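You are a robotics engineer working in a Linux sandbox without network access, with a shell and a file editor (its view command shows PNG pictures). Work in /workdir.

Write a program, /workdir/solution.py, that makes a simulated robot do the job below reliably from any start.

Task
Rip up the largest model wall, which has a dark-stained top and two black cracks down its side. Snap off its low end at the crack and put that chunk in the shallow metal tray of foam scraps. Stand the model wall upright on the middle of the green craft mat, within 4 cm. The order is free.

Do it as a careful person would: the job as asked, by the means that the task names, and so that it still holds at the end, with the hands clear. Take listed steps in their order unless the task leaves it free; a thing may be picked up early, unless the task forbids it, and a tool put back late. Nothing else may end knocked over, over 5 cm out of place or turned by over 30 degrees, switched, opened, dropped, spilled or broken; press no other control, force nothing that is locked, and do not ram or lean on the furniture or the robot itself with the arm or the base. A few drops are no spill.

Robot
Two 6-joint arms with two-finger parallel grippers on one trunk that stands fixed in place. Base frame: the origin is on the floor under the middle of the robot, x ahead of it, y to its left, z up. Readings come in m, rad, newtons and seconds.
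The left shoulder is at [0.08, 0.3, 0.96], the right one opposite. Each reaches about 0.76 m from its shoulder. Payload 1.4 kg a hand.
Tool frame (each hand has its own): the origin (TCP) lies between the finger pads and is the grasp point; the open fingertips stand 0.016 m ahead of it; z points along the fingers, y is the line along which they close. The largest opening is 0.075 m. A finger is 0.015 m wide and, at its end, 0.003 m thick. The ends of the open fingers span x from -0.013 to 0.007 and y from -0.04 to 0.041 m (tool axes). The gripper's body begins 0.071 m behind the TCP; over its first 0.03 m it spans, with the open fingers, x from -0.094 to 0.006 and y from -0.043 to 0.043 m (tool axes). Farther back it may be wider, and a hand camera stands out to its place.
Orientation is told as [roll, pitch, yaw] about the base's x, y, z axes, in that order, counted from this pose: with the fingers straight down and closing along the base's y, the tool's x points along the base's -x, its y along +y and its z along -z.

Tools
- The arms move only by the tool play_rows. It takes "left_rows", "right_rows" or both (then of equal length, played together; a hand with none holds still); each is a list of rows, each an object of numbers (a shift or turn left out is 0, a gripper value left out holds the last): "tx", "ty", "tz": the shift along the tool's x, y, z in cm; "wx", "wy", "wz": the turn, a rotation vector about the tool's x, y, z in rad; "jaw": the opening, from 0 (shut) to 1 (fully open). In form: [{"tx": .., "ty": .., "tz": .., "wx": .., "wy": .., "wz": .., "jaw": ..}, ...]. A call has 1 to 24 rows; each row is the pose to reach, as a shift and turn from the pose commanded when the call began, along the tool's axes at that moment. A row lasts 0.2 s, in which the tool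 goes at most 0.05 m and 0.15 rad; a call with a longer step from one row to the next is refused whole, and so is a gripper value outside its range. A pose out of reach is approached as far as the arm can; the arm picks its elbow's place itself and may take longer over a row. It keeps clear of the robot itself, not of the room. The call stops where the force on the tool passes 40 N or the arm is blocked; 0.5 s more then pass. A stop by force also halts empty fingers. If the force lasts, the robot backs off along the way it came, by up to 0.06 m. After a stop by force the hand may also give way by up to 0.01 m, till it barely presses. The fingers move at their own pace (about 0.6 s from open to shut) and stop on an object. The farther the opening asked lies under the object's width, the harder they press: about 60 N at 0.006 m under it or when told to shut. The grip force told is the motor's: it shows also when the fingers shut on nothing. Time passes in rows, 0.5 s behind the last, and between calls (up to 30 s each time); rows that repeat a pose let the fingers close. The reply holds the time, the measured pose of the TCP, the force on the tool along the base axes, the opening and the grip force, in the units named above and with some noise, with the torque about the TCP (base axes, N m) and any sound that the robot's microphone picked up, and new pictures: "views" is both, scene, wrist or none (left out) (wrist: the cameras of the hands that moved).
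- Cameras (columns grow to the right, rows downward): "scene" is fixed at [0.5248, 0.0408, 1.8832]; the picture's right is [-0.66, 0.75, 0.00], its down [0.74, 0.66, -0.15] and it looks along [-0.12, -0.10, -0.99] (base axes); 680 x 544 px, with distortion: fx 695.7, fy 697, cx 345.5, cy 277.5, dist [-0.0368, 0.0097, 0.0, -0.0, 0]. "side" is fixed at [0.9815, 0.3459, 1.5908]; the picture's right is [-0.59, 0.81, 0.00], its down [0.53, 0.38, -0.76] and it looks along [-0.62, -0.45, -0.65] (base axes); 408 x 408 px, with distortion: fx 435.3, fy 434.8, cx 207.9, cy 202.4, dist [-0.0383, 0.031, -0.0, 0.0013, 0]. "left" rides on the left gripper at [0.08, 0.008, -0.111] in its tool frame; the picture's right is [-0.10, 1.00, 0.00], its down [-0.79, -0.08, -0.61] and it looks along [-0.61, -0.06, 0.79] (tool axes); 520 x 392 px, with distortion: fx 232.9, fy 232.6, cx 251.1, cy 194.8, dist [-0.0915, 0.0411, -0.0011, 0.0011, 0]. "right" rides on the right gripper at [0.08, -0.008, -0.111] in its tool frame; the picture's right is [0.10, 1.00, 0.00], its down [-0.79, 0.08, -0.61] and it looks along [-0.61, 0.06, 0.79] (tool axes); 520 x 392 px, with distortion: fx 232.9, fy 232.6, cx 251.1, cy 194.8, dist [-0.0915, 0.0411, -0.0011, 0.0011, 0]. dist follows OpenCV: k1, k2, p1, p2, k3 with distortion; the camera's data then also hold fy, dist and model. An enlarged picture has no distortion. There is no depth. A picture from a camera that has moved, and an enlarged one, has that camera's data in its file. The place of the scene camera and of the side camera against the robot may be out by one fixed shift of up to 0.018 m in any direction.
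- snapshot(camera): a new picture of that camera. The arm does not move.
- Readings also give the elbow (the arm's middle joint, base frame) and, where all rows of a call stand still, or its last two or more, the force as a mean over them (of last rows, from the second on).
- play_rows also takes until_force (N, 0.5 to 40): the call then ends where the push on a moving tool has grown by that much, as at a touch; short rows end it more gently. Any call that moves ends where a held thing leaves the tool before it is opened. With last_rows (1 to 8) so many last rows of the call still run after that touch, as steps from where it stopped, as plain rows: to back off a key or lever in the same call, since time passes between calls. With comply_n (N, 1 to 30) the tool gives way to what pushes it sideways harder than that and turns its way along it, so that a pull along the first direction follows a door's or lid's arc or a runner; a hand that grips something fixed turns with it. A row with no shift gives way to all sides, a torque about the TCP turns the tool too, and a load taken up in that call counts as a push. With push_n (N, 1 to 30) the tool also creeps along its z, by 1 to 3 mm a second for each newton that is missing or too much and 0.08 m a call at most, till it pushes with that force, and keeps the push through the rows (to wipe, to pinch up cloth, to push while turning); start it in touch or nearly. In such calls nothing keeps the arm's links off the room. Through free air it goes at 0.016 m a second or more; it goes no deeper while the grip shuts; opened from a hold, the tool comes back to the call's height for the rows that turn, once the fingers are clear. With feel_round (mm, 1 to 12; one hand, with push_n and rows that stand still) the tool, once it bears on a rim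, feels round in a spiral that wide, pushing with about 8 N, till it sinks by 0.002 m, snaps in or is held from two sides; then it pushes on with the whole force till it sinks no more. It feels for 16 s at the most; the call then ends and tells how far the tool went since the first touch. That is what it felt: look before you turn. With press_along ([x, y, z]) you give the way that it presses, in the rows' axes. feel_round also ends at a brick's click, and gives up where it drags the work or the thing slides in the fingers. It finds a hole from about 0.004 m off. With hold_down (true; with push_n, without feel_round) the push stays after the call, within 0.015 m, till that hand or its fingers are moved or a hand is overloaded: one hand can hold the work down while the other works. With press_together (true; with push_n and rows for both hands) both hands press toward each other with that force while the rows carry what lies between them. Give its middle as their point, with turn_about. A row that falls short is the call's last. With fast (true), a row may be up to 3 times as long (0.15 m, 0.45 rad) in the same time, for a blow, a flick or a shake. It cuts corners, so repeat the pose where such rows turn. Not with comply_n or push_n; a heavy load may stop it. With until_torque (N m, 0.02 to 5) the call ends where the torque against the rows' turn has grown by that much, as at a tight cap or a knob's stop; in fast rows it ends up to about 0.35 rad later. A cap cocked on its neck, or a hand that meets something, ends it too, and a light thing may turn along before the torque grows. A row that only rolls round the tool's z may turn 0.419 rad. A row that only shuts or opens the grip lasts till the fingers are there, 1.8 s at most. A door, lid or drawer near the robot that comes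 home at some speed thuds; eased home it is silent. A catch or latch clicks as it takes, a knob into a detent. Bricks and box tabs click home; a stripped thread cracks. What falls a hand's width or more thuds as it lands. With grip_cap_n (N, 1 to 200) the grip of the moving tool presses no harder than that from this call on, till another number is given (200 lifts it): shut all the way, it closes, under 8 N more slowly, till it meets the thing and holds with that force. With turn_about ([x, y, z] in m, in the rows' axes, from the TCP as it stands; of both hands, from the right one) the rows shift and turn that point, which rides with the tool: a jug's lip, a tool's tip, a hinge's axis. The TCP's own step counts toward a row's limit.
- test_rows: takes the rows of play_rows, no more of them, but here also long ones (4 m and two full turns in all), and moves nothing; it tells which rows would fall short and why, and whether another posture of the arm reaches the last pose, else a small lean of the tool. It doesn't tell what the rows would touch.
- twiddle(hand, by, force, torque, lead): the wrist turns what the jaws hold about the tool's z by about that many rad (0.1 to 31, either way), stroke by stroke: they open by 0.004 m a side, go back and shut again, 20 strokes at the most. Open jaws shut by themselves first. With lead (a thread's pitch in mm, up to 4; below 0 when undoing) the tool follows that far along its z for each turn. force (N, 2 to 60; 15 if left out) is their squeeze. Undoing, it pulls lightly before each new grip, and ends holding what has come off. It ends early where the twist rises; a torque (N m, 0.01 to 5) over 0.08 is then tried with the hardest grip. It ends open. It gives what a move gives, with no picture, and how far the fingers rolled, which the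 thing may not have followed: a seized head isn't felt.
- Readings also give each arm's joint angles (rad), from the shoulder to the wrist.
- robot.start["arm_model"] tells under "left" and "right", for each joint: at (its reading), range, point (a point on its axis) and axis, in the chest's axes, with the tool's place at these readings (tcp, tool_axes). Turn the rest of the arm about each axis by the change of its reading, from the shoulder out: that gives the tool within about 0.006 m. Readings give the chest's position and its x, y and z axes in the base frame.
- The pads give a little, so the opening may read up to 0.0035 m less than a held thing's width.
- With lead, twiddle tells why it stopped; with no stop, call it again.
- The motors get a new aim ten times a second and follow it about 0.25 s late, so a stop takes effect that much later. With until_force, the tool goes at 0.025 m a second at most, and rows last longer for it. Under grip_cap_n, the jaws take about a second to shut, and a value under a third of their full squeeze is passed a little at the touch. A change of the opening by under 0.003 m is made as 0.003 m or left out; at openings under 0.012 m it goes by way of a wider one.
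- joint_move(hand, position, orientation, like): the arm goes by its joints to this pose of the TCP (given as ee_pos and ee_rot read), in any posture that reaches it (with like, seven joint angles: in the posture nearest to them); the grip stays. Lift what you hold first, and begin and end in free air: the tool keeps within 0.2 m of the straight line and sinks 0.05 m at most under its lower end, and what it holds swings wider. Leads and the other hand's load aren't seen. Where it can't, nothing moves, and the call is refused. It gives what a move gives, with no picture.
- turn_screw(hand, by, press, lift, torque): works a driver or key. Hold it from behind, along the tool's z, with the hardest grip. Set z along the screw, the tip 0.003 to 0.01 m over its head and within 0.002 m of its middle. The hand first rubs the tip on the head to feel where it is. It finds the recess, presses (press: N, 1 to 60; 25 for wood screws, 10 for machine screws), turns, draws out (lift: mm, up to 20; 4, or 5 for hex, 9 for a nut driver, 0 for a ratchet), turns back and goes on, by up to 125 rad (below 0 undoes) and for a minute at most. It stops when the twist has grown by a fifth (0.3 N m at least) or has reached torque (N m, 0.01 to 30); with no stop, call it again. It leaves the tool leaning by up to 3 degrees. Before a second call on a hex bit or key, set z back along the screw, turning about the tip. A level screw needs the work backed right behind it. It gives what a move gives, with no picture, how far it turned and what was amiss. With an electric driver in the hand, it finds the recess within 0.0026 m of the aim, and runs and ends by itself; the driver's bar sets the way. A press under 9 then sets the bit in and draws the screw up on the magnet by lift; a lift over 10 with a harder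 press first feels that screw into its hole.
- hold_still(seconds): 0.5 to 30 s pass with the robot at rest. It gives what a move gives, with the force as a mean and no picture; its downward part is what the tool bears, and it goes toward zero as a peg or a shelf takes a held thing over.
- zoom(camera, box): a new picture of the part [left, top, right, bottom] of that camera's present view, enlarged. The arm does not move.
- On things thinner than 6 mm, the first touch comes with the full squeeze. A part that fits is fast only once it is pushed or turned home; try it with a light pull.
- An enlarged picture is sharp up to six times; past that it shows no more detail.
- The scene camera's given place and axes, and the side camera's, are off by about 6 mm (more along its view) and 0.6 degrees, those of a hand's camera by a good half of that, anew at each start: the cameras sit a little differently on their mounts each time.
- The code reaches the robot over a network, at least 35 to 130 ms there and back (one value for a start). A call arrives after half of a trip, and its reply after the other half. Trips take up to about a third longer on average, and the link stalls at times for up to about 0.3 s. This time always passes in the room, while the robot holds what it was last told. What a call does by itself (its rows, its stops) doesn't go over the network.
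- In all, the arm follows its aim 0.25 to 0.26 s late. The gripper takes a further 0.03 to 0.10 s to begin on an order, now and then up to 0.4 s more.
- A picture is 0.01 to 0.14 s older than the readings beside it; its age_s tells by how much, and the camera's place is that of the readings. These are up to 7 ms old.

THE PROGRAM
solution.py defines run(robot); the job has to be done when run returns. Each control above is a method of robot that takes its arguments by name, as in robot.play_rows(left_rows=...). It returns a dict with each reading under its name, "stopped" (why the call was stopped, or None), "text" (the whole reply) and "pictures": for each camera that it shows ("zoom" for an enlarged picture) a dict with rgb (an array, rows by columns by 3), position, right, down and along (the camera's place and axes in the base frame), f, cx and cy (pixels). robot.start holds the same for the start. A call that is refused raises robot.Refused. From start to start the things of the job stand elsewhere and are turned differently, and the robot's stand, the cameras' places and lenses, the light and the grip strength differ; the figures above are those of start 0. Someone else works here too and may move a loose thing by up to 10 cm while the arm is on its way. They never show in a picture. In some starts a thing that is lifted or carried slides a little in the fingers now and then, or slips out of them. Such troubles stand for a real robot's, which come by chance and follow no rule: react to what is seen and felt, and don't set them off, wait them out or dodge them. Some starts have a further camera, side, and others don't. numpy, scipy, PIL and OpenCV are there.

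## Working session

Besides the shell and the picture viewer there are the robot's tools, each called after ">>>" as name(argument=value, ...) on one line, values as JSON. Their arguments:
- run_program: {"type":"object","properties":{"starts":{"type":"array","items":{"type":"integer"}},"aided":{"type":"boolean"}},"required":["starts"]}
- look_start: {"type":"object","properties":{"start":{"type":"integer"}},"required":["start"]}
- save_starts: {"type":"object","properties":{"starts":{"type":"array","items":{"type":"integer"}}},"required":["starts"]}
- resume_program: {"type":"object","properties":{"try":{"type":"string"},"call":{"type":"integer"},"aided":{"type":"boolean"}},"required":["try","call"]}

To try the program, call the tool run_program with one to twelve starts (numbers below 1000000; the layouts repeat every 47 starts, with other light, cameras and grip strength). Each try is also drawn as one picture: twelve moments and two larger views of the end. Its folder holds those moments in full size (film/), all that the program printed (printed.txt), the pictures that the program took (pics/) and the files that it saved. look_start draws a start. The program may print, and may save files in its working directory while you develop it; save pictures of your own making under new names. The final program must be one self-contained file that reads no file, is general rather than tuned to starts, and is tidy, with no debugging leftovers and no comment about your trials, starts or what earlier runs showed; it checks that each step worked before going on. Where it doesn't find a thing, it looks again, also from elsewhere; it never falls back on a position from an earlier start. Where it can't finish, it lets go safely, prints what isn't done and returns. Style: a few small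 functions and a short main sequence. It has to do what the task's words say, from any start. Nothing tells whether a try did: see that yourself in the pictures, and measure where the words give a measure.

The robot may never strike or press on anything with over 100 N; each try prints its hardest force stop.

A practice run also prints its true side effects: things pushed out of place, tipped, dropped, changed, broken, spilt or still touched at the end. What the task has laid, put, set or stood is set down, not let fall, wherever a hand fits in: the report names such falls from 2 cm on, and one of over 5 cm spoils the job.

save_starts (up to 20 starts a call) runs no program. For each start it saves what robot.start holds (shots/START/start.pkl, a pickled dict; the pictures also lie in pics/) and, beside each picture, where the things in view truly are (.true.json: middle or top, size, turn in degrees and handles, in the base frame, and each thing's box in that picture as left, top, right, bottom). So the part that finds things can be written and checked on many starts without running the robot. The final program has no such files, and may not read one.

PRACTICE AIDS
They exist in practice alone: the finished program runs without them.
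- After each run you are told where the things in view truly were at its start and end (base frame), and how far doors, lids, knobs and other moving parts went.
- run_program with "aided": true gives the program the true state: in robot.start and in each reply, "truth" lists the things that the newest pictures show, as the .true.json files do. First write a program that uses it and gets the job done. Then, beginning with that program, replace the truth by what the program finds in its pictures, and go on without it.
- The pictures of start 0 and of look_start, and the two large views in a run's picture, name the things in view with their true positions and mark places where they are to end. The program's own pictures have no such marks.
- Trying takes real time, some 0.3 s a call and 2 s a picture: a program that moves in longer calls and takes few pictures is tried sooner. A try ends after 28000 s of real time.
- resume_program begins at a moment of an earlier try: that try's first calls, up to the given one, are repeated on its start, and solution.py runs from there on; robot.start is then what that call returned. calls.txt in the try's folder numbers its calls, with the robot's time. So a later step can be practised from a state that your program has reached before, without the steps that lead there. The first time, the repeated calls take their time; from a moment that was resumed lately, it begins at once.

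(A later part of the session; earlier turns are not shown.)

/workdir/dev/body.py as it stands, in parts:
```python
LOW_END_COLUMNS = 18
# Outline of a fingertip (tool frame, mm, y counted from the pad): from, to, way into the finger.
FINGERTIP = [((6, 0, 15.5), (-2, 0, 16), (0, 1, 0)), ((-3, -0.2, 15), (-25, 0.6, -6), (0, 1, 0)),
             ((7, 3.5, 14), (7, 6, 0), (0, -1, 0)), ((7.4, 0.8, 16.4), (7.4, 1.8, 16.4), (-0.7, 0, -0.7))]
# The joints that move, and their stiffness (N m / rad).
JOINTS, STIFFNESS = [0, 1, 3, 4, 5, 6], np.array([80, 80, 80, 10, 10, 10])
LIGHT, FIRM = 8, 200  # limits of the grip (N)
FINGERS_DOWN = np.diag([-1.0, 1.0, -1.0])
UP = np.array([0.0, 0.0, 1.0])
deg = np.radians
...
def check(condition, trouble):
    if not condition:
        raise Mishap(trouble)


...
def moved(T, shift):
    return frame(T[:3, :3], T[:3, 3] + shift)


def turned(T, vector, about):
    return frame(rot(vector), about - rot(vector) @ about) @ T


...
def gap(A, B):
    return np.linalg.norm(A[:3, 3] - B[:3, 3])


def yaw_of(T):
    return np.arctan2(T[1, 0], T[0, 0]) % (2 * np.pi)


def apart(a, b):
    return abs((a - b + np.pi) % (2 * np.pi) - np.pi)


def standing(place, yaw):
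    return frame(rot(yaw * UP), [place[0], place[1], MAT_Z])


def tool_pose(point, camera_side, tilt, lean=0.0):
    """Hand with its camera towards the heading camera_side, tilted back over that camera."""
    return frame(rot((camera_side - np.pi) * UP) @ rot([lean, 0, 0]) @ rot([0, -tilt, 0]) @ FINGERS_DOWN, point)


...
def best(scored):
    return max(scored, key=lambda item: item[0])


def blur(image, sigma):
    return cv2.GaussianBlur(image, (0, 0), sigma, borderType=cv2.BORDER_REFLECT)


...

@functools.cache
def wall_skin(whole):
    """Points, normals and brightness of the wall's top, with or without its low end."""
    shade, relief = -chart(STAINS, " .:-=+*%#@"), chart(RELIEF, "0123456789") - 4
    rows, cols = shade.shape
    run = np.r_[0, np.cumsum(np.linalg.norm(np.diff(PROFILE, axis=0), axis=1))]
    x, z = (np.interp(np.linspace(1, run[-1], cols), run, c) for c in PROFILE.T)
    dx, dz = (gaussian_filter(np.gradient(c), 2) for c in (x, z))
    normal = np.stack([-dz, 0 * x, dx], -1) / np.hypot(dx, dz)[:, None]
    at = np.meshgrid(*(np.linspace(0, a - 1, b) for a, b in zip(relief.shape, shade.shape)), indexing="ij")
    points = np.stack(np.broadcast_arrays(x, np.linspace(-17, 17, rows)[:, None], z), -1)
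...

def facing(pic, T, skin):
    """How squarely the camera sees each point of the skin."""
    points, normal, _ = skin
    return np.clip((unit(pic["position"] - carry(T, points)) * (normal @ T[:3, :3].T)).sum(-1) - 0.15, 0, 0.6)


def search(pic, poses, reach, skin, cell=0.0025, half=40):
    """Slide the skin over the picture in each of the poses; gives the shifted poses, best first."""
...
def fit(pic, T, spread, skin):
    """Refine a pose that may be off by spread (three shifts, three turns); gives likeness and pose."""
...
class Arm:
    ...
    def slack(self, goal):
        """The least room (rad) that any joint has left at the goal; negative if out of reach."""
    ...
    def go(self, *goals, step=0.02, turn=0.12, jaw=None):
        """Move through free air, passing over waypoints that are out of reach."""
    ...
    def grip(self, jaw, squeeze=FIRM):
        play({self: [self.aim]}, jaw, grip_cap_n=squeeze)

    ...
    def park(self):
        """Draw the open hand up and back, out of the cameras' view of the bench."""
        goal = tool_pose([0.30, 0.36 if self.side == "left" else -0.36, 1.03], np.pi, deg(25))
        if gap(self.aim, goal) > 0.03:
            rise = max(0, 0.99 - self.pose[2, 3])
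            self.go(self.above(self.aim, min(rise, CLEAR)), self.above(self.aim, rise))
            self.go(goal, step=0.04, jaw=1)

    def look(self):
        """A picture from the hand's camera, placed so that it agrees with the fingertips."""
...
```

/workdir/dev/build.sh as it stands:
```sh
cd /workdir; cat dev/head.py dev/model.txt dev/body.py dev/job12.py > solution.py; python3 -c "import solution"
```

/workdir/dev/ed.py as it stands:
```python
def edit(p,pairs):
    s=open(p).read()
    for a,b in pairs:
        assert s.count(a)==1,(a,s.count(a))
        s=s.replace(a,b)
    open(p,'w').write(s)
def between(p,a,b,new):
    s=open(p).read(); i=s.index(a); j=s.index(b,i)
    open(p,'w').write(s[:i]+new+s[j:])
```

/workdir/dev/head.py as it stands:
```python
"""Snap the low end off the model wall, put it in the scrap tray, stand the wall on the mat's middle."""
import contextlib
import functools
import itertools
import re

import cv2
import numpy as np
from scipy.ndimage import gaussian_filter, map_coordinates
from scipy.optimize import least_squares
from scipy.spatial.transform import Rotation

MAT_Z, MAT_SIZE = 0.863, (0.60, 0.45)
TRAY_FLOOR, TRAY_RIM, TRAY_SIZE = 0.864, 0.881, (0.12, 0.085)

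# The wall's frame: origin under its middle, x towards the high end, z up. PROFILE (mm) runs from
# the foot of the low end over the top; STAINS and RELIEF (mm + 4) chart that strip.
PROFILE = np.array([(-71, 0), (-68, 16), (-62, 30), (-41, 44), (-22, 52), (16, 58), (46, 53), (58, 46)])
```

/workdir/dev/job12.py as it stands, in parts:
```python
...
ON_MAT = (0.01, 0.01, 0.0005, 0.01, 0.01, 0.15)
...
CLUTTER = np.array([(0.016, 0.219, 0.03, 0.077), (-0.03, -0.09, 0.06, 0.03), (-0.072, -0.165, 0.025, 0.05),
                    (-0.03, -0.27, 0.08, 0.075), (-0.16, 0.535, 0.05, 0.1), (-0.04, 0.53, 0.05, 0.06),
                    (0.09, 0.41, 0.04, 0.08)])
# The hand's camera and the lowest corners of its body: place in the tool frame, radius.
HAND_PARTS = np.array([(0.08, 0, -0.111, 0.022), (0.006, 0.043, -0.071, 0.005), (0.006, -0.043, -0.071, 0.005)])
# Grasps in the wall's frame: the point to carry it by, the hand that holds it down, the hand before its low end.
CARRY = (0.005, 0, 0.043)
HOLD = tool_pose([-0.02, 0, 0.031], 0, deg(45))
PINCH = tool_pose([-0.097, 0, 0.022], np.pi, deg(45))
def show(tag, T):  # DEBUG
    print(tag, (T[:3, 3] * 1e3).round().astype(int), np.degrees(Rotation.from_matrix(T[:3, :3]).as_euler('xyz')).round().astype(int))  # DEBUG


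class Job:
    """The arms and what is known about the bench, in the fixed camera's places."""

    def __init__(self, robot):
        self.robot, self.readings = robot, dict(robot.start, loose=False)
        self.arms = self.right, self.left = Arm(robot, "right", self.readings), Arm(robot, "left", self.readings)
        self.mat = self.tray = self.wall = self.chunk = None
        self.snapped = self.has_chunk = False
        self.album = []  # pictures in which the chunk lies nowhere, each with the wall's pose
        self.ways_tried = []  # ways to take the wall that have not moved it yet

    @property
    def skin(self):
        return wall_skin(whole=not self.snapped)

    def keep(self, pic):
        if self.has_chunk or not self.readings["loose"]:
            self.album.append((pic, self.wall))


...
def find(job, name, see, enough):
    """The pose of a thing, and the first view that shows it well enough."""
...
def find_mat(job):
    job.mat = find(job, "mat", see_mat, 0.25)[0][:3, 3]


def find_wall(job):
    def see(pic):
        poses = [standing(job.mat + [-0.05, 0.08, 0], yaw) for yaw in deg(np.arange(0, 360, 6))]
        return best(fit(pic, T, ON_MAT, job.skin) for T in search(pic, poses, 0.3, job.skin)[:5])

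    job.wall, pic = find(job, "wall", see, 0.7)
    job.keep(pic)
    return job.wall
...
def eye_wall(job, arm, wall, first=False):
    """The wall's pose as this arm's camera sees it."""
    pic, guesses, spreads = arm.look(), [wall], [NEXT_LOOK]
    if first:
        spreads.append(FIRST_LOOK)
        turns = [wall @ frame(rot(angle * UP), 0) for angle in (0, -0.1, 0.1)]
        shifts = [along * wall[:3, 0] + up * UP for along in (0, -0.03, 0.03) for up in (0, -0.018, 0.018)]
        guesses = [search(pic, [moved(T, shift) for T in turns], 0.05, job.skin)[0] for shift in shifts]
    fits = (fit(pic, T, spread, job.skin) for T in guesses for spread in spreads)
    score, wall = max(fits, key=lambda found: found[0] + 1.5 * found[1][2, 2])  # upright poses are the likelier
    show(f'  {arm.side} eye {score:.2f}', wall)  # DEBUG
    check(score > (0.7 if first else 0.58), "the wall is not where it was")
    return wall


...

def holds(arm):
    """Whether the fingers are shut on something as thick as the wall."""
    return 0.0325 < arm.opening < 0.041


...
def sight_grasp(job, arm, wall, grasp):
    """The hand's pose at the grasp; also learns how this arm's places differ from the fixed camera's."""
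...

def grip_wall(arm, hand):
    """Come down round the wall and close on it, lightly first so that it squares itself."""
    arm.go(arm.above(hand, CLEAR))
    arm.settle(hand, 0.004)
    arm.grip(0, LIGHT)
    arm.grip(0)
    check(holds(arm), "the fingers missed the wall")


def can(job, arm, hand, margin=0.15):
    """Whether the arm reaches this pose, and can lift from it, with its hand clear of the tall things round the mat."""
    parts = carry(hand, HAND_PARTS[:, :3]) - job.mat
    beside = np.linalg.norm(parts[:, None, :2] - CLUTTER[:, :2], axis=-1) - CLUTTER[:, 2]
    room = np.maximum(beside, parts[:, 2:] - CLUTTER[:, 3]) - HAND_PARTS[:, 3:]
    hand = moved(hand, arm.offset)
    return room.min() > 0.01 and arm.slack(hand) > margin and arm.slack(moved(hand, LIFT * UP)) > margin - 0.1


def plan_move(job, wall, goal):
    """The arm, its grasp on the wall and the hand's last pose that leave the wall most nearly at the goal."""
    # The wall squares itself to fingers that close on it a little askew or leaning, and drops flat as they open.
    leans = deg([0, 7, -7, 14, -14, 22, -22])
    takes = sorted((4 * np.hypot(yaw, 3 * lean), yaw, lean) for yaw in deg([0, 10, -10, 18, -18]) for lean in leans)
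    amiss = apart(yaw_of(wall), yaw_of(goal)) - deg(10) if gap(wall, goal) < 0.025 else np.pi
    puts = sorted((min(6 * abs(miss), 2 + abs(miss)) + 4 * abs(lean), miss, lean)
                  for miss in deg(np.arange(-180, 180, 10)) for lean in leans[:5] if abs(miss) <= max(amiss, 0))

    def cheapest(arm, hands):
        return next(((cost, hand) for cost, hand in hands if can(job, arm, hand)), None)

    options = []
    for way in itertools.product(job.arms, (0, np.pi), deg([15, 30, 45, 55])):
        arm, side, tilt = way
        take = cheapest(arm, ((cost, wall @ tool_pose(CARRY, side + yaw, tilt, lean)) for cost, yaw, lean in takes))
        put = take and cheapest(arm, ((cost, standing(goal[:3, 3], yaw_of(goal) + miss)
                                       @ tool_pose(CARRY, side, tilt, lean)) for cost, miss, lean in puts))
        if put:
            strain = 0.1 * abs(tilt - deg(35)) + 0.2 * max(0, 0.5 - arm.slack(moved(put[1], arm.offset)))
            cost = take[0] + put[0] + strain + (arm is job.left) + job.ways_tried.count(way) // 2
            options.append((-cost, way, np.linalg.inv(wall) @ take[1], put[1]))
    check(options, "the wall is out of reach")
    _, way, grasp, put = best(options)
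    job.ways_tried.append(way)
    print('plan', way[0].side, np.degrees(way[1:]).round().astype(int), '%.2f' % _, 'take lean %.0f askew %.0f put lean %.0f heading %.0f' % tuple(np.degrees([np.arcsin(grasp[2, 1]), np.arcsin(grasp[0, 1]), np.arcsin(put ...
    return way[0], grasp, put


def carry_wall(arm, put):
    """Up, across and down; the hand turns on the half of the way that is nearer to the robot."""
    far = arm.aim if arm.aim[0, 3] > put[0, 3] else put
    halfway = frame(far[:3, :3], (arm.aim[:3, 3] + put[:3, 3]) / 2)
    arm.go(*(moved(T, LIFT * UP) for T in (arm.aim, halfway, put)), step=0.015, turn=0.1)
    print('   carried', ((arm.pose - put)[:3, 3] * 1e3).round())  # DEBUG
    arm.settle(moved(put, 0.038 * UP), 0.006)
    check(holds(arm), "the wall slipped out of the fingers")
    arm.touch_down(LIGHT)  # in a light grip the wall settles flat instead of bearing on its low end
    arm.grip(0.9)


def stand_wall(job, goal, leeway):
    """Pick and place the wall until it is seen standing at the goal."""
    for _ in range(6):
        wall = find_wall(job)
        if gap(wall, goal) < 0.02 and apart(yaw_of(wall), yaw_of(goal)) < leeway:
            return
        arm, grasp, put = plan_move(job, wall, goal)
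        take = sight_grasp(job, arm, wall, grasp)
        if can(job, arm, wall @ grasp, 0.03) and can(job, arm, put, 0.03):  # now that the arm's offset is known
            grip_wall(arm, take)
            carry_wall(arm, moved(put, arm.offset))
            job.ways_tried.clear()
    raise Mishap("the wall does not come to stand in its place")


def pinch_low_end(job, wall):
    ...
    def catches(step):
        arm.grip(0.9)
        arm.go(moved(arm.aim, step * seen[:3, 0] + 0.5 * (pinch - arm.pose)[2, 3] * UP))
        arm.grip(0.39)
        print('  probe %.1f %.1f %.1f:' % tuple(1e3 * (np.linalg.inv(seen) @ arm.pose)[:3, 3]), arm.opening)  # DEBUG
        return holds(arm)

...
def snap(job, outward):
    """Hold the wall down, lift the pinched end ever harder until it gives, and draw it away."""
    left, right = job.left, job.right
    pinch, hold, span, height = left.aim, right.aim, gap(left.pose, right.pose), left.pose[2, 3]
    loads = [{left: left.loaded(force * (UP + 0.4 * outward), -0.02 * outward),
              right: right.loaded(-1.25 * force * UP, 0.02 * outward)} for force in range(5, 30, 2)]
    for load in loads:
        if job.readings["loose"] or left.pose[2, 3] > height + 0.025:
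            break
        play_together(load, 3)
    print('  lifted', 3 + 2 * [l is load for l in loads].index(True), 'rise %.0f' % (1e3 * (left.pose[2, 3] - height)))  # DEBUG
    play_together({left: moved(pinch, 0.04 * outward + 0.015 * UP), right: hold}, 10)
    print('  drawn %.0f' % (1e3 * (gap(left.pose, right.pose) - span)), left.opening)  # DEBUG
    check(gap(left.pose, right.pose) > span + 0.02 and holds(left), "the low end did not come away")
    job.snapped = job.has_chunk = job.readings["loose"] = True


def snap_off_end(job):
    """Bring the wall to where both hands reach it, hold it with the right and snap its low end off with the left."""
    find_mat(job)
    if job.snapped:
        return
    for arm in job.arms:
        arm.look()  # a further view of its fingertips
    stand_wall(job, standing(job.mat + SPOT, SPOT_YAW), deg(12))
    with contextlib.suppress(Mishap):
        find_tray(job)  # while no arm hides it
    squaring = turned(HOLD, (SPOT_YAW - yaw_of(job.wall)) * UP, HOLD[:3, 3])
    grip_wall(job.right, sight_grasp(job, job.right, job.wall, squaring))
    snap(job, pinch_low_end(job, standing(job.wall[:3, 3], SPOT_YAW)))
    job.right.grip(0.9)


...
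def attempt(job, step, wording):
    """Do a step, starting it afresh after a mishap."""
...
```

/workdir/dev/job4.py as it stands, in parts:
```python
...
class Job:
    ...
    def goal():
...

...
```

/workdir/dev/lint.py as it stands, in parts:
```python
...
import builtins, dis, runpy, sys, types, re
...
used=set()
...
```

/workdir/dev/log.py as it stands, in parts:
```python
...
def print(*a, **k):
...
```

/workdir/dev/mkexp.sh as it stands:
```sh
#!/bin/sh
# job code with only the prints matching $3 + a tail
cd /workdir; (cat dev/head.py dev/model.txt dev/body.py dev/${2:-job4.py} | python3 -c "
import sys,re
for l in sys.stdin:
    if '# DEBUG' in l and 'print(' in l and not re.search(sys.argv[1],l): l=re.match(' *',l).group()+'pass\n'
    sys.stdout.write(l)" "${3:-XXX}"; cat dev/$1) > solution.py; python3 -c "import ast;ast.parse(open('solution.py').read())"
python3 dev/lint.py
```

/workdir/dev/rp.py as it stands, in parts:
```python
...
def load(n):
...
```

```bash
cd /workdir && python3 - <<'E'
import sys; sys.path.insert(0,'dev')
from ed import *
edit('dev/body.py',[("LOW_END_COLUMNS = 18\n",'''LOW_END_COLUMNS = 18
# The side that is up when the wall lies with its top towards +y or -y: its outline, then its black lines (x, z in mm).
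SIDES = {1: [(-70, 0, 43, 0, 45, 38, 50, 52, 33, 58, 5, 63, -28, 50, -38, 39, -70, 39),
             (-34, 0, -25, 54), (20, 0, 26, 15, 27, 40, 33, 58)],
         -1: [(-70, 0, 45, 0, 58, 51, 43, 60, 10, 60, -34, 53, -70, 18),
              (15, 41, 0, 43, -5, 48, -12, 41, -16, 52, -25, 53, -42, 22, -38, 16, -25, 36, -25, 26, -20, 29, -19, 16,
               -12, 16, -13, 24, -9, 36, 0, 43), (-12, 16, -2, 23, 3, 14, 3, 30), (-37, 14, -40, 5, -24, 9, -24, 18),
              (5, 26, 20, 29, 16, 43, 23, 48, 26, 38, 34, 36, 30, 12, 24, 6, 10, 6, 5, 14, 5, 26), (14, 20, 20, 12)]}
''')])
edit('dev/body.py',[('''def facing(pic, T, skin):''','''@functools.cache
def side_skin(way):
    """The same for the upper side of the fallen wall, in a frame that stays level under its middle."""
    outline, *lines = (np.reshape(line, (-1, 2)) + (56, 8) for line in SIDES[way])
    shade = cv2.polylines(cv2.fillPoly(np.zeros((78, 120)), [outline], 1), lines, False, -1, 2)
    z, x = np.mgrid[-8:70:2, -56:64:2]
    return np.stack([x, way * (z - 30), np.full_like(x, 36)], -1) / 1000, UP, blur(shade, 1)[::2, ::2]


def facing(pic, T, skin):'''),
('''        if gap(self.aim, goal) > 0.03:
            rise''','''        if abs(self.aim[2, 1]) > 0.7:  # a hand on its side backs out before it is righted
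            back = moved(self.aim, -0.05 * self.aim[:3, 2])
            self.go(back, tool_pose(back[:3, 3] + 0.06 * UP, yaw_of(back), deg(25)))
        if gap(self.aim, goal) > 0.03:
            rise''')])
edit('dev/job12.py',[
('''# The hand's camera and the lowest corners of its body: place in the tool frame, radius.
HAND_PARTS = np.array([(0.08, 0, -0.111, 0.022), (0.006, 0.043, -0.071, 0.005), (0.006, -0.043, -0.071, 0.005)])
# Grasps in the wall's frame: the point to carry it by, the hand that holds it down, the hand before its low end.
CARRY = (0.005, 0, 0.043)
''','''# The hand's camera, its wrist and the corners of its body: place in the tool frame, radius.
HAND_PARTS = np.array([(0.08, 0, -0.111, 0.022), (-0.044, 0, -0.18, 0.045),
                       *itertools.product((0.006, -0.094), (0.043, -0.043), [-0.071], [0.005])])
# Grasps in the wall's frame: points to carry it by, the hand that holds it down, the hand before its low end.
CARRY, CARRY_FALLEN = (0.005, 0, 0.043), (0.005, 0, 0.034)
'''),
('''        self.snapped = self.has_chunk = False
''','''        self.snapped = self.has_chunk = False
        self.fallen = 0  # if the wall lies on its side: the way along its y in which its top points
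'''),
("        return wall_skin(whole=not self.snapped)","        return side_skin(self.fallen) if self.fallen else wall_skin(whole=not self.snapped)"),
('''        return best(fit(pic, T, ON_MAT, job.skin) for T in search(pic, poses, 0.3, job.skin)[:5])

    job.wall, pic = find(job, "wall", see, 0.7)
''','''        for job.fallen in (0, 1, -1):
            score, wall = best(fit(pic, T, ON_MAT, job.skin) for T in search(pic, poses, 0.3, job.skin)[:5])
            print('   fallen', job.fallen, '%.2f' % score)  # DEBUG
            if score > job.likeness:
                return 1, wall
        return 0, wall

    job.wall, pic = find(job, "wall", see, 0)
'''),
('''    def keep(self, pic):''','''    @property
    def likeness(self):
        """How well a picture has to agree with the skin."""
        return 0.6 if self.fallen else 0.7

    def keep(self, pic):'''),
("check(score > (0.7 if first else 0.58),","check(score > job.likeness - (0 if first else 0.12),"),
('''def holds(arm):
    """Whether the fingers are shut on something as thick as the wall."""
    return 0.0325 < arm.opening < 0.041
''','''def holds(job, arm):
    """Whether the fingers are shut on something as thick as the wall, or as wide as it is when fallen."""
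    return 0.052 < arm.opening < 0.067 if job.fallen else 0.0325 < arm.opening < 0.041
'''),
("def grip_wall(arm, hand):","def grip_wall(job, arm, hand):"),
('check(holds(arm), "the fingers missed the wall")','print("   gripped", arm.opening)  # DEBUG\n    check(holds(job, arm), "the fingers missed the wall")'),
('''    """Whether the arm reaches this pose, and can lift from it, with its hand clear of the tall things round the mat."""''',
 '''    """Whether the arm reaches this pose, and can lift from it, with its hand clear of the bench and what is on it."""'''),
("np.maximum(beside, parts[:, 2:] - CLUTTER[:, 3]) - HAND_PARTS[:, 3:]","np.minimum(np.maximum(beside, parts[:, 2:] - CLUTTER[:, 3]), parts[:, 2:]) - HAND_PARTS[:, 3:]"),
("def carry_wall(arm, put):","def carry_wall(job, arm, put):"),
('check(holds(arm), "the wall slipped','check(holds(job, arm), "the wall slipped'),
("        return holds(arm)","        return holds(job, arm)"),
("and holds(left),","and holds(job, left),"),
("grip_wall(arm, take)","grip_wall(job, arm, take)"),
("carry_wall(arm, moved(put","carry_wall(job, arm, moved(put"),
("grip_wall(job.right, sight","grip_wall(job, job.right, sight"),
('''        if gap(wall, goal) < 0.02 and apart''','''        if not job.fallen and gap(wall, goal) < 0.02 and apart'''),
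("plan_move(job, wall, goal)\n        take =","plan_move(job, wall, ends_rolled(job) if job.fallen else ends_near(wall, goal))\n        take ="),
])
s=open('dev/job12.py').read()
a=s.index('def plan_move('); b=s.index('            strain =')
s=s[:a]+'''def ends_near(wall, goal):
    """Poses in which to leave the wall at the goal or turned further towards it, each with its cost."""
    amiss = apart(yaw_of(wall), yaw_of(goal)) - deg(10) if gap(wall, goal) < 0.025 else np.pi
    return [(min(6 * abs(miss), 2 + abs(miss)) + 4 * abs(lean), standing(goal[:3, 3], yaw_of(goal) + miss), lean)
            for miss in deg(np.arange(-180, 180, 10)) for lean in LEANS[:5] if abs(miss) <= max(amiss, 0)]


def ends_rolled(job):
    """The same for the fallen wall: rolled back past its balance, its foot towards the robot; else brought nearer."""
    rolled = turned(np.eye(4), [job.fallen * deg(72), 0, 0], np.array([0, -job.fallen * 0.03, 0]))
    return [(cost + abs(turn) + 4 * x, standing(job.mat + [x, 0.05, 0], turn - job.fallen * np.pi / 2) @ T, 0)
            for cost, T in ((0, rolled), (3, np.eye(4))) for x in (-0.08, -0.02, 0.03)
            for turn in deg(np.arange(-60, 61, 15))]


def plan_move(job, wall, ends):
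    """The arm, its grasp on the wall and the hand's last pose that leave the wall at the cheapest of these ends."""
    takes = sorted((4 * np.hypot(yaw, 3 * lean), yaw, lean) for yaw in ASKEW for lean in LEANS)
    ends, point, options = sorted(ends, key=lambda end: end[0]), CARRY_FALLEN if job.fallen else CARRY, []

    def cheapest(arm, hands):
        return next(((cost, hand) for cost, hand in hands if can(job, arm, hand)), None)

    for way in itertools.product(job.arms, (0, np.pi), deg([15, 30, 45, 55])):
        arm, side, tilt = way
        take = cheapest(arm, ((cost, wall @ tool_pose(point, side + yaw, tilt, lean)) for cost, yaw, lean in takes))
        put = take and cheapest(arm, ((cost, T @ tool_pose(point, side, tilt, lean)) for cost, T, lean in ends))
        if put:
'''+s[b:]
s=s.replace('''def show(tag, T):''','''# The wall squares itself to fingers that close on it a little askew or leaning, and drops flat as they open.
ASKEW, LEANS = deg([0, 10, -10, 18, -18]), deg([0, 7, -7, 14, -14, 22, -22])
def show(tag, T):''',1)
open('dev/job12.py','w').write(s)
E
sh dev/build.sh; cat > dev/t_sim2.py <<'E'
import os; os.environ['OMP_NUM_THREADS']='1'
import sys; sys.path.insert(0,'/workdir/dev')
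from rp import *
import pickle,types,time,glob,collections,multiprocessing as mp
start=pickle.load(open('shots/0/start.pkl','rb'))
def one(i):
    rng=np.random.default_rng(i); log=[]
    S.print=lambda *a: log.append(' '.join(str(x) for x in a[1:]))
    job=S.Job(types.SimpleNamespace(start=start))
    job.mat=np.r_[rng.choice([.562,.612,.662]),rng.uniform(-.254,-.154),.863]
    for a in job.arms: a.offset=rng.normal(0,.008,3)+[.005,0,.004]
    t=rng.random(); p=t*S.SPOT+(1-t)*S.MIDDLE+np.r_[rng.normal(0,.025,2),0]
    wall=S.standing(job.mat+p,rng.uniform(0,6.28)); job.fallen=rng.choice([-1,1])
    try: arm,grasp,put=S.plan_move(job,wall,S.ends_rolled(job))
    except S.Mishap as e: return f'{job.mat[:2].round(2)} {s(wall)} {job.fallen} {e}'
    return f'{job.mat[:2].round(2)} {s(wall)} {job.fallen} {log[-1]} at {(put[:2,3]-job.mat[:2]).round(2)} slack {arm.slack(S.moved(put,arm.offset)):.2f}'
with mp.Pool(2) as P: print(*P.map(one,range(int(sys.argv[1])),1),sep='\n')
E
time python3 dev/t_sim2.py 36
```

```text
[ 0.66 -0.23] [ 555 -190  863] [0 0 1] 1 right [180  30] 0.26 take lean 0 askew 0 put lean 72 heading 61 at [-0.13  0.04] slack 0.24
[ 0.61 -0.16] [ 544 -105  863] [   0    0 -166] 1 right [ 0 30] 0.25 take lean 0 askew 0 put lean -72 heading 299 at [-0.13  0.04] slack 0.20
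[ 0.66 -0.22] [ 613 -175  863] [ 0  0 54] -1 right [180  30] -1.66 take lean -7 askew 18 put lean -72 heading 299 at [-0.13  0.06] slack 0.30
[ 0.66 -0.23] [ 642 -152  863] [   0    0 -174] -1 right [ 0 45] -3.48 take lean 0 askew 0 put lean 0 heading 135 at [-0.08  0.05] slack 0.67
[ 0.66 -0.2 ] [ 545 -110  863] [  0   0 172] 1 right [ 0 30] 0.29 take lean 0 askew 0 put lean -72 heading 299 at [-0.13  0.05] slack 0.40
[ 0.66 -0.17] [ 701 -165  863] [ 0  0 84] 1 the wall is out of reach
[ 0.61 -0.22] [ 623 -214  863] [ 0  0 -8] 1 right [180  30] 0.01 take lean 0 askew 0 put lean 72 heading 61 at [-0.07  0.04] slack 0.21
[ 0.66 -0.16] [534 -73 863] [  0   0 100] 1 right [180  30] -1.25 take lean 0 askew 18 put lean 72 heading 61 at [-0.07  0.04] slack 0.19
[ 0.66 -0.16] [ 686 -129  863] [ 0  0 93] -1 the wall is out of reach
[ 0.61 -0.23] [ 592 -277  863] [ 0  0 23] 1 right [180  30] 0.02 take lean 0 askew 0 put lean 72 heading 61 at [-0.07  0.04] slack 0.22
[ 0.66 -0.23] [ 593 -212  863] [  0   0 122] 1 right [ 0 30] -0.99 take lean 0 askew 18 put lean -72 heading 299 at [-0.13  0.05] slack 0.28
[ 0.56 -0.2 ] [381 -70 863] [   0    0 -176] -1 right [ 0 15] 0.00 take lean 0 askew 0 put lean 72 heading 76 at [-0.07  0.05] slack 0.29
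[ 0.61 -0.16] [510 -71 863] [   0    0 -165] -1 right [ 0 30] 0.01 take lean 0 askew 0 put lean 72 heading 76 at [-0.13  0.04] slack 0.32
[ 0.66 -0.17] [548 -67 863] [  0   0 -67] 1 right [ 0 30] -2.72 take lean -14 askew -10 put lean -72 heading 299 at [-0.13  0.04] slack 0.43
[ 0.56 -0.22] [ 476 -107  863] [ 0  0 23] 1 right [180  30] 0.01 take lean 0 askew -0 put lean 72 heading 61 at [-0.07  0.04] slack 0.20
[ 0.66 -0.17] [ 625 -144  863] [  0   0 -56] 1 right [180  30] -3.18 take lean 14 askew -17 put lean 72 heading 61 at [-0.07  0.05] slack 0.20
[ 0.61 -0.21] [ 572 -192  863] [   0    0 -111] 1 right [ 0 30] -0.45 take lean 0 askew -10 put lean -72 heading 299 at [-0.13  0.04] slack 0.18
[ 0.66 -0.24] [ 663 -297  863] [ 0  0 30] 1 right [180  55] -3.95 take lean 0 askew 10 put lean 0 heading 120 at [-0.08  0.05] slack 0.45
[ 0.66 -0.18] [ 668 -160  863] [  0   0 -95] -1 the wall is out of reach
[ 0.61 -0.16] [ 582 -152  863] [  0   0 157] -1 right [ 0 30] 0.01 take lean 0 askew 0 put lean 72 heading 76 at [-0.13  0.04] slack 0.30
[ 0.66 -0.21] [ 588 -141  863] [ 0  0 97] -1 right [180  30] -2.90 take lean -14 askew 17 put lean -72 heading 299 at [-0.13  0.05] slack 0.40
[ 0.56 -0.19] [447 -83 863] [   0    0 -118] 1 right [ 0 30] 0.00 take lean 0 askew 0 put lean -72 heading 299 at [-0.07  0.05] slack 0.16
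[ 0.66 -0.23] [ 642 -221  863] [ 0  0 18] -1 right [180  30] -2.92 take lean -14 askew -17 put lean -72 heading 299 at [-0.13  0.05] slack 0.27
[ 0.56 -0.19] [ 482 -112  863] [  0   0 126] 1 right [ 0 30] 0.00 take lean 0 askew 0 put lean -72 heading 299 at [-0.07  0.04] slack 0.17
[ 0.61 -0.21] [ 468 -137  863] [  0   0 -21] -1 right [180  15] 0.22 take lean 0 askew 0 put lean -72 heading 284 at [-0.13  0.06] slack 0.16
[ 0.61 -0.25] [ 648 -251  863] [  0   0 -30] -1 right [180  45] -3.22 take lean 0 askew 0 put lean 0 heading 240 at [-0.08  0.05] slack 0.88
[ 0.66 -0.23] [ 607 -175  863] [  0   0 123] -1 right [ 0 30] -2.94 take lean 14 askew 17 put lean 72 heading 61 at [-0.13  0.06] slack 0.21
[ 0.56 -0.22] [ 492 -208  863] [ 0  0 65] 1 right [180  30] 0.01 take lean 0 askew 0 put lean 72 heading 61 at [-0.07  0.05] slack 0.21
[ 0.61 -0.17] [527 -89 863] [  0   0 -66] 1 right [ 0 30] -1.38 take lean -7 askew -10 put lean -72 heading 299 at [-0.13  0.04] slack 0.18
[ 0.66 -0.2 ] [ 647 -214  863] [   0    0 -138] -1 right [ 0 45] -4.18 take lean 0 askew -10 put lean 0 heading 135 at [-0.08  0.05] slack 0.55
[ 0.56 -0.21] [ 534 -174  863] [   0    0 -128] -1 right [ 0 15] -0.01 take lean 0 askew 0 put lean 72 heading 76 at [-0.07  0.06] slack 0.22
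[ 0.61 -0.25] [ 450 -105  863] [ 0  0 -6] 1 right [180  30] 0.26 take lean 0 askew 0 put lean 72 heading 61 at [-0.13  0.05] slack 0.25
[ 0.66 -0.2 ] [ 519 -130  863] [   0    0 -165] -1 right [ 0 15] 0.24 take lean 0 askew 0 put lean 72 heading 76 at [-0.13  0.06] slack 0.30
[ 0.66 -0.2 ] [ 644 -207  863] [ 0  0 18] -1 right [180  45] -3.22 take lean 0 askew 0 put lean 0 heading 240 at [-0.08  0.05] slack 0.85
[ 0.56 -0.17] [ 475 -101  863] [   0    0 -116] -1 right [ 0 15] 0.22 take lean 0 askew 0 put lean 72 heading 76 at [-0.13  0.06] slack 0.16
[ 0.56 -0.21] [ 444 -133  863] [ 0  0 -8] -1 right [180  30] 0.02 take lean 0 askew -0 put lean -72 heading 299 at [-0.07  0.06] slack 0.23
real	0m46.013s
user	1m28.280s
sys	0m0.097s
```

```bash
cd /workdir
cat > dev/x11.py <<'E'


_print = print
def print(*a, **k):
    with open('log.txt', 'a') as f:
        _print(*a, file=f)
    if str(a[0]).startswith(('Trouble', 'Not done', 'RESULT')):
        _print(*a)
_let_go = let_go
class Quit(BaseException): pass
def let_go(job, keep_chunk):
    _let_go(job, keep_chunk)
    job.troubles = getattr(job, 'troubles', 0) + 1
    if job.troubles > 3: raise Quit

def tip(job, way, rng):
    wall = find_wall(job)
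    rolled = turned(np.eye(4), [-way * deg(48), 0, 0], np.array([0, way * 0.018, 0]))
    place = job.mat + [rng.uniform(-0.11, -0.04), rng.uniform(0.03, 0.06), 0]
    ends = [(rng.random(), standing(place, yaw) @ rolled, 0) for yaw in deg(np.arange(0, 360, 20))]
    arm, grasp, put = plan_move(job, wall, ends)
    grip_wall(job, arm, sight_grasp(job, arm, wall, grasp))
    carry_wall(job, arm, moved(put, arm.offset))
    arm.grip(1)
    job.ways_tried.clear()

def run(robot):
    job = Job(robot)
    rng = np.random.default_rng(int(robot.start['pictures']['scene']['rgb'].sum()))
    try:
        find_mat(job)
        for arm in job.arms:
            arm.look()
        for way in rng.permutation([1, -1]):
            print('=== tip', way)
            attempt(job, lambda job: tip(job, way, rng), 'tip')
            print('=== recover', job.readings['time_s'])
            attempt(job, stand_on_middle, 'stand')
            print('RESULT', job.fallen, job.readings['time_s'])
    except Quit: print('Not done: practice cut')
E
sh dev/mkexp.sh x11.py job12.py '.'
```

```text
(no output)
```

>>> run_program(starts=[144,141])

```text
start 144: the program ran to its end; ended at 325 s after 217 calls; force stops 0; side effects: none; picture: runs/076_start144/film.png
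truly, at the start (base frame, m): cracked wall end middle [0.448, -0.134, 0.882], turned -8.0 degrees; scrap tray middle [0.485, 0.156, 0.871], turned -179.0 degrees; model wall middle [0.512, -0.144, 0.896], turned -8.0 degrees; middle of the craft mat top [0.562, -0.254, 0.863], turned 90.0 degrees; red paint brush middle [0.359, -0.232, 0.867], turned 91.0 degrees; dryer heat switch middle [0.481, -0.424, 0.902], slid to 0.01 (shut 0.0, open 0.02); lid middle [0.4, 0.482, 0.953], turned 113.0 degrees; craft mat middle [0.562, -0.254, 0.861], turned 90.0 degrees; lid middle [0.408, 0.424, 0.953], turned 101.0 degrees; lid middle [0.4, 0.366, 0.953], turned 89.0 degrees; dryer speed switch middle [0.487, -0.476, 0.91], slid to 0.0 (shut 0.0, open 0.02); ochre paint bottle middle [0.4, 0.482, 0.909], turned 113.0 degrees; umber paint bottle middle [0.408, 0.424, 0.909], turned 101.0 degrees; grey paint bottle middle [0.4, 0.366, 0.909], turned 89.0 degrees; lid middle [0.408, 0.308, 0.953], turned 77.0 degrees; square palette middle [0.498, -0.088, 0.864], turned 90.0 degrees
truly, at the end (base frame, m): cracked wall end middle [0.475, -0.122, 0.881], turned -125.0 degrees; scrap tray middle [0.485, 0.156, 0.871], turned -179.0 degrees; model wall middle [0.566, -0.248, 0.895], turned 179.0 degrees; middle of the craft mat top [0.562, -0.254, 0.863], turned 90.0 degrees; lid middle [0.4, 0.366, 0.953], turned 89.0 degrees; lid middle [0.408, 0.308, 0.953], turned 77.0 degrees; grey paint bottle middle [0.4, 0.366, 0.909], turned 89.0 degrees; lid middle [0.4, 0.25, 0.953], turned 65.0 degrees; white paint bottle middle [0.408, 0.308, 0.909], turned 77.0 degrees; lid middle [0.4, 0.482, 0.953], turned 113.0 degrees; umber paint bottle middle [0.408, 0.424, 0.909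], turned 101.0 degrees; black paint bottle middle [0.4, 0.25, 0.909], turned 65.0 degrees; ochre paint bottle middle [0.4, 0.482, 0.909], turned 113.0 degrees; red paint brush middle [0.359, -0.232, 0.867], turned 91.0 degrees; dryer heat switch middle [0.481, -0.424, 0.902], slid to 0.01 (shut 0.0, open 0.02); dryer speed switch middle [0.487, -0.476, 0.91], slid to 0.0 (shut 0.0, open 0.02)
truly, parts that move: dryer heat switch slides from 0 (shut) to 20 (open) mm: 10 at the start, 10 to 10 on the way, 10 at the end; dryer speed switch slides from 0 (shut) to 20 (open) mm: 0 at the start, 0 to 0 on the way, 0 at the end
RESULT 0 137.1
RESULT 0 324.8

start 141: the program ran to its end; ended at 107 s after 62 calls; force stops 0; side effects: wall tipped; picture: runs/076_start141/film.png
truly, at the start (base frame, m): cracked wall end middle [0.461, -0.107, 0.881], turned -20.0 degrees; scrap tray middle [0.518, 0.143, 0.871], turned 83.0 degrees; model wall middle [0.521, -0.131, 0.896], turned -20.0 degrees; middle of the craft mat top [0.612, -0.254, 0.863], turned 90.0 degrees; red paint brush middle [0.409, -0.232, 0.867], turned 91.0 degrees; white paint bottle middle [0.458, 0.308, 0.909], turned 77.0 degrees; black paint bottle middle [0.45, 0.25, 0.909], turned 65.0 degrees; grey paint bottle middle [0.45, 0.366, 0.909], turned 89.0 degrees; lid middle [0.458, 0.308, 0.953], turned 77.0 degrees; lid middle [0.45, 0.25, 0.953], turned 65.0 degrees; lid middle [0.45, 0.366, 0.953], turned 89.0 degrees; umber paint bottle middle [0.458, 0.424, 0.909], turned 101.0 degrees; lid middle [0.458, 0.424, 0.953], turned 101.0 degrees; ochre paint bottle middle [0.45, 0.482, 0.909], turned 113.0 degrees; lid middle [0.45, 0.482, 0.953], turned 113.0 degrees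; foam offcut middle [0.534, 0.181, 0.869], turned -7.0 degrees
truly, at the end (base frame, m): cracked wall end middle [0.509, -0.246, 0.881], turned -12.0 degrees; scrap tray middle [0.518, 0.143, 0.871], turned 83.0 degrees; model wall middle [0.568, -0.274, 0.881], turned -12.0 degrees; middle of the craft mat top [0.612, -0.254, 0.863], turned 90.0 degrees; lid middle [0.45, 0.366, 0.953], turned 89.0 degrees; lid middle [0.458, 0.308, 0.953], turned 77.0 degrees; lid middle [0.458, 0.424, 0.953], turned 101.0 degrees; grey paint bottle middle [0.45, 0.366, 0.909], turned 89.0 degrees; lid middle [0.45, 0.25, 0.953], turned 65.0 degrees; lid middle [0.45, 0.482, 0.953], turned 113.0 degrees; white paint bottle middle [0.458, 0.308, 0.909], turned 77.0 degrees; umber paint bottle middle [0.458, 0.424, 0.909], turned 101.0 degrees; black paint bottle middle [0.45, 0.25, 0.909], turned 65.0 degrees; ochre paint bottle middle [0.45, 0.482, 0.909], turned 113.0 degrees; red paint brush middle [0.409, -0.232, 0.867], turned 91.0 degrees; dryer heat switch middle [0.509, -0.448, 0.902], slid to 0.01 (shut 0.0, open 0.02)
truly, parts that move: dryer heat switch slides from 0 (shut) to 20 (open) mm: 10 at the start, 10 to 10 on the way, 10 at the end; dryer speed switch slides from 0 (shut) to 20 (open) mm: 0 at the start, 0 to 0 on the way, 0 at the end
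Trouble: the wall is not where it was
Trouble: the wall is not where it was
Trouble: the wall is not where it was
Trouble: the wall is not where it was
Not done: practice cut
```

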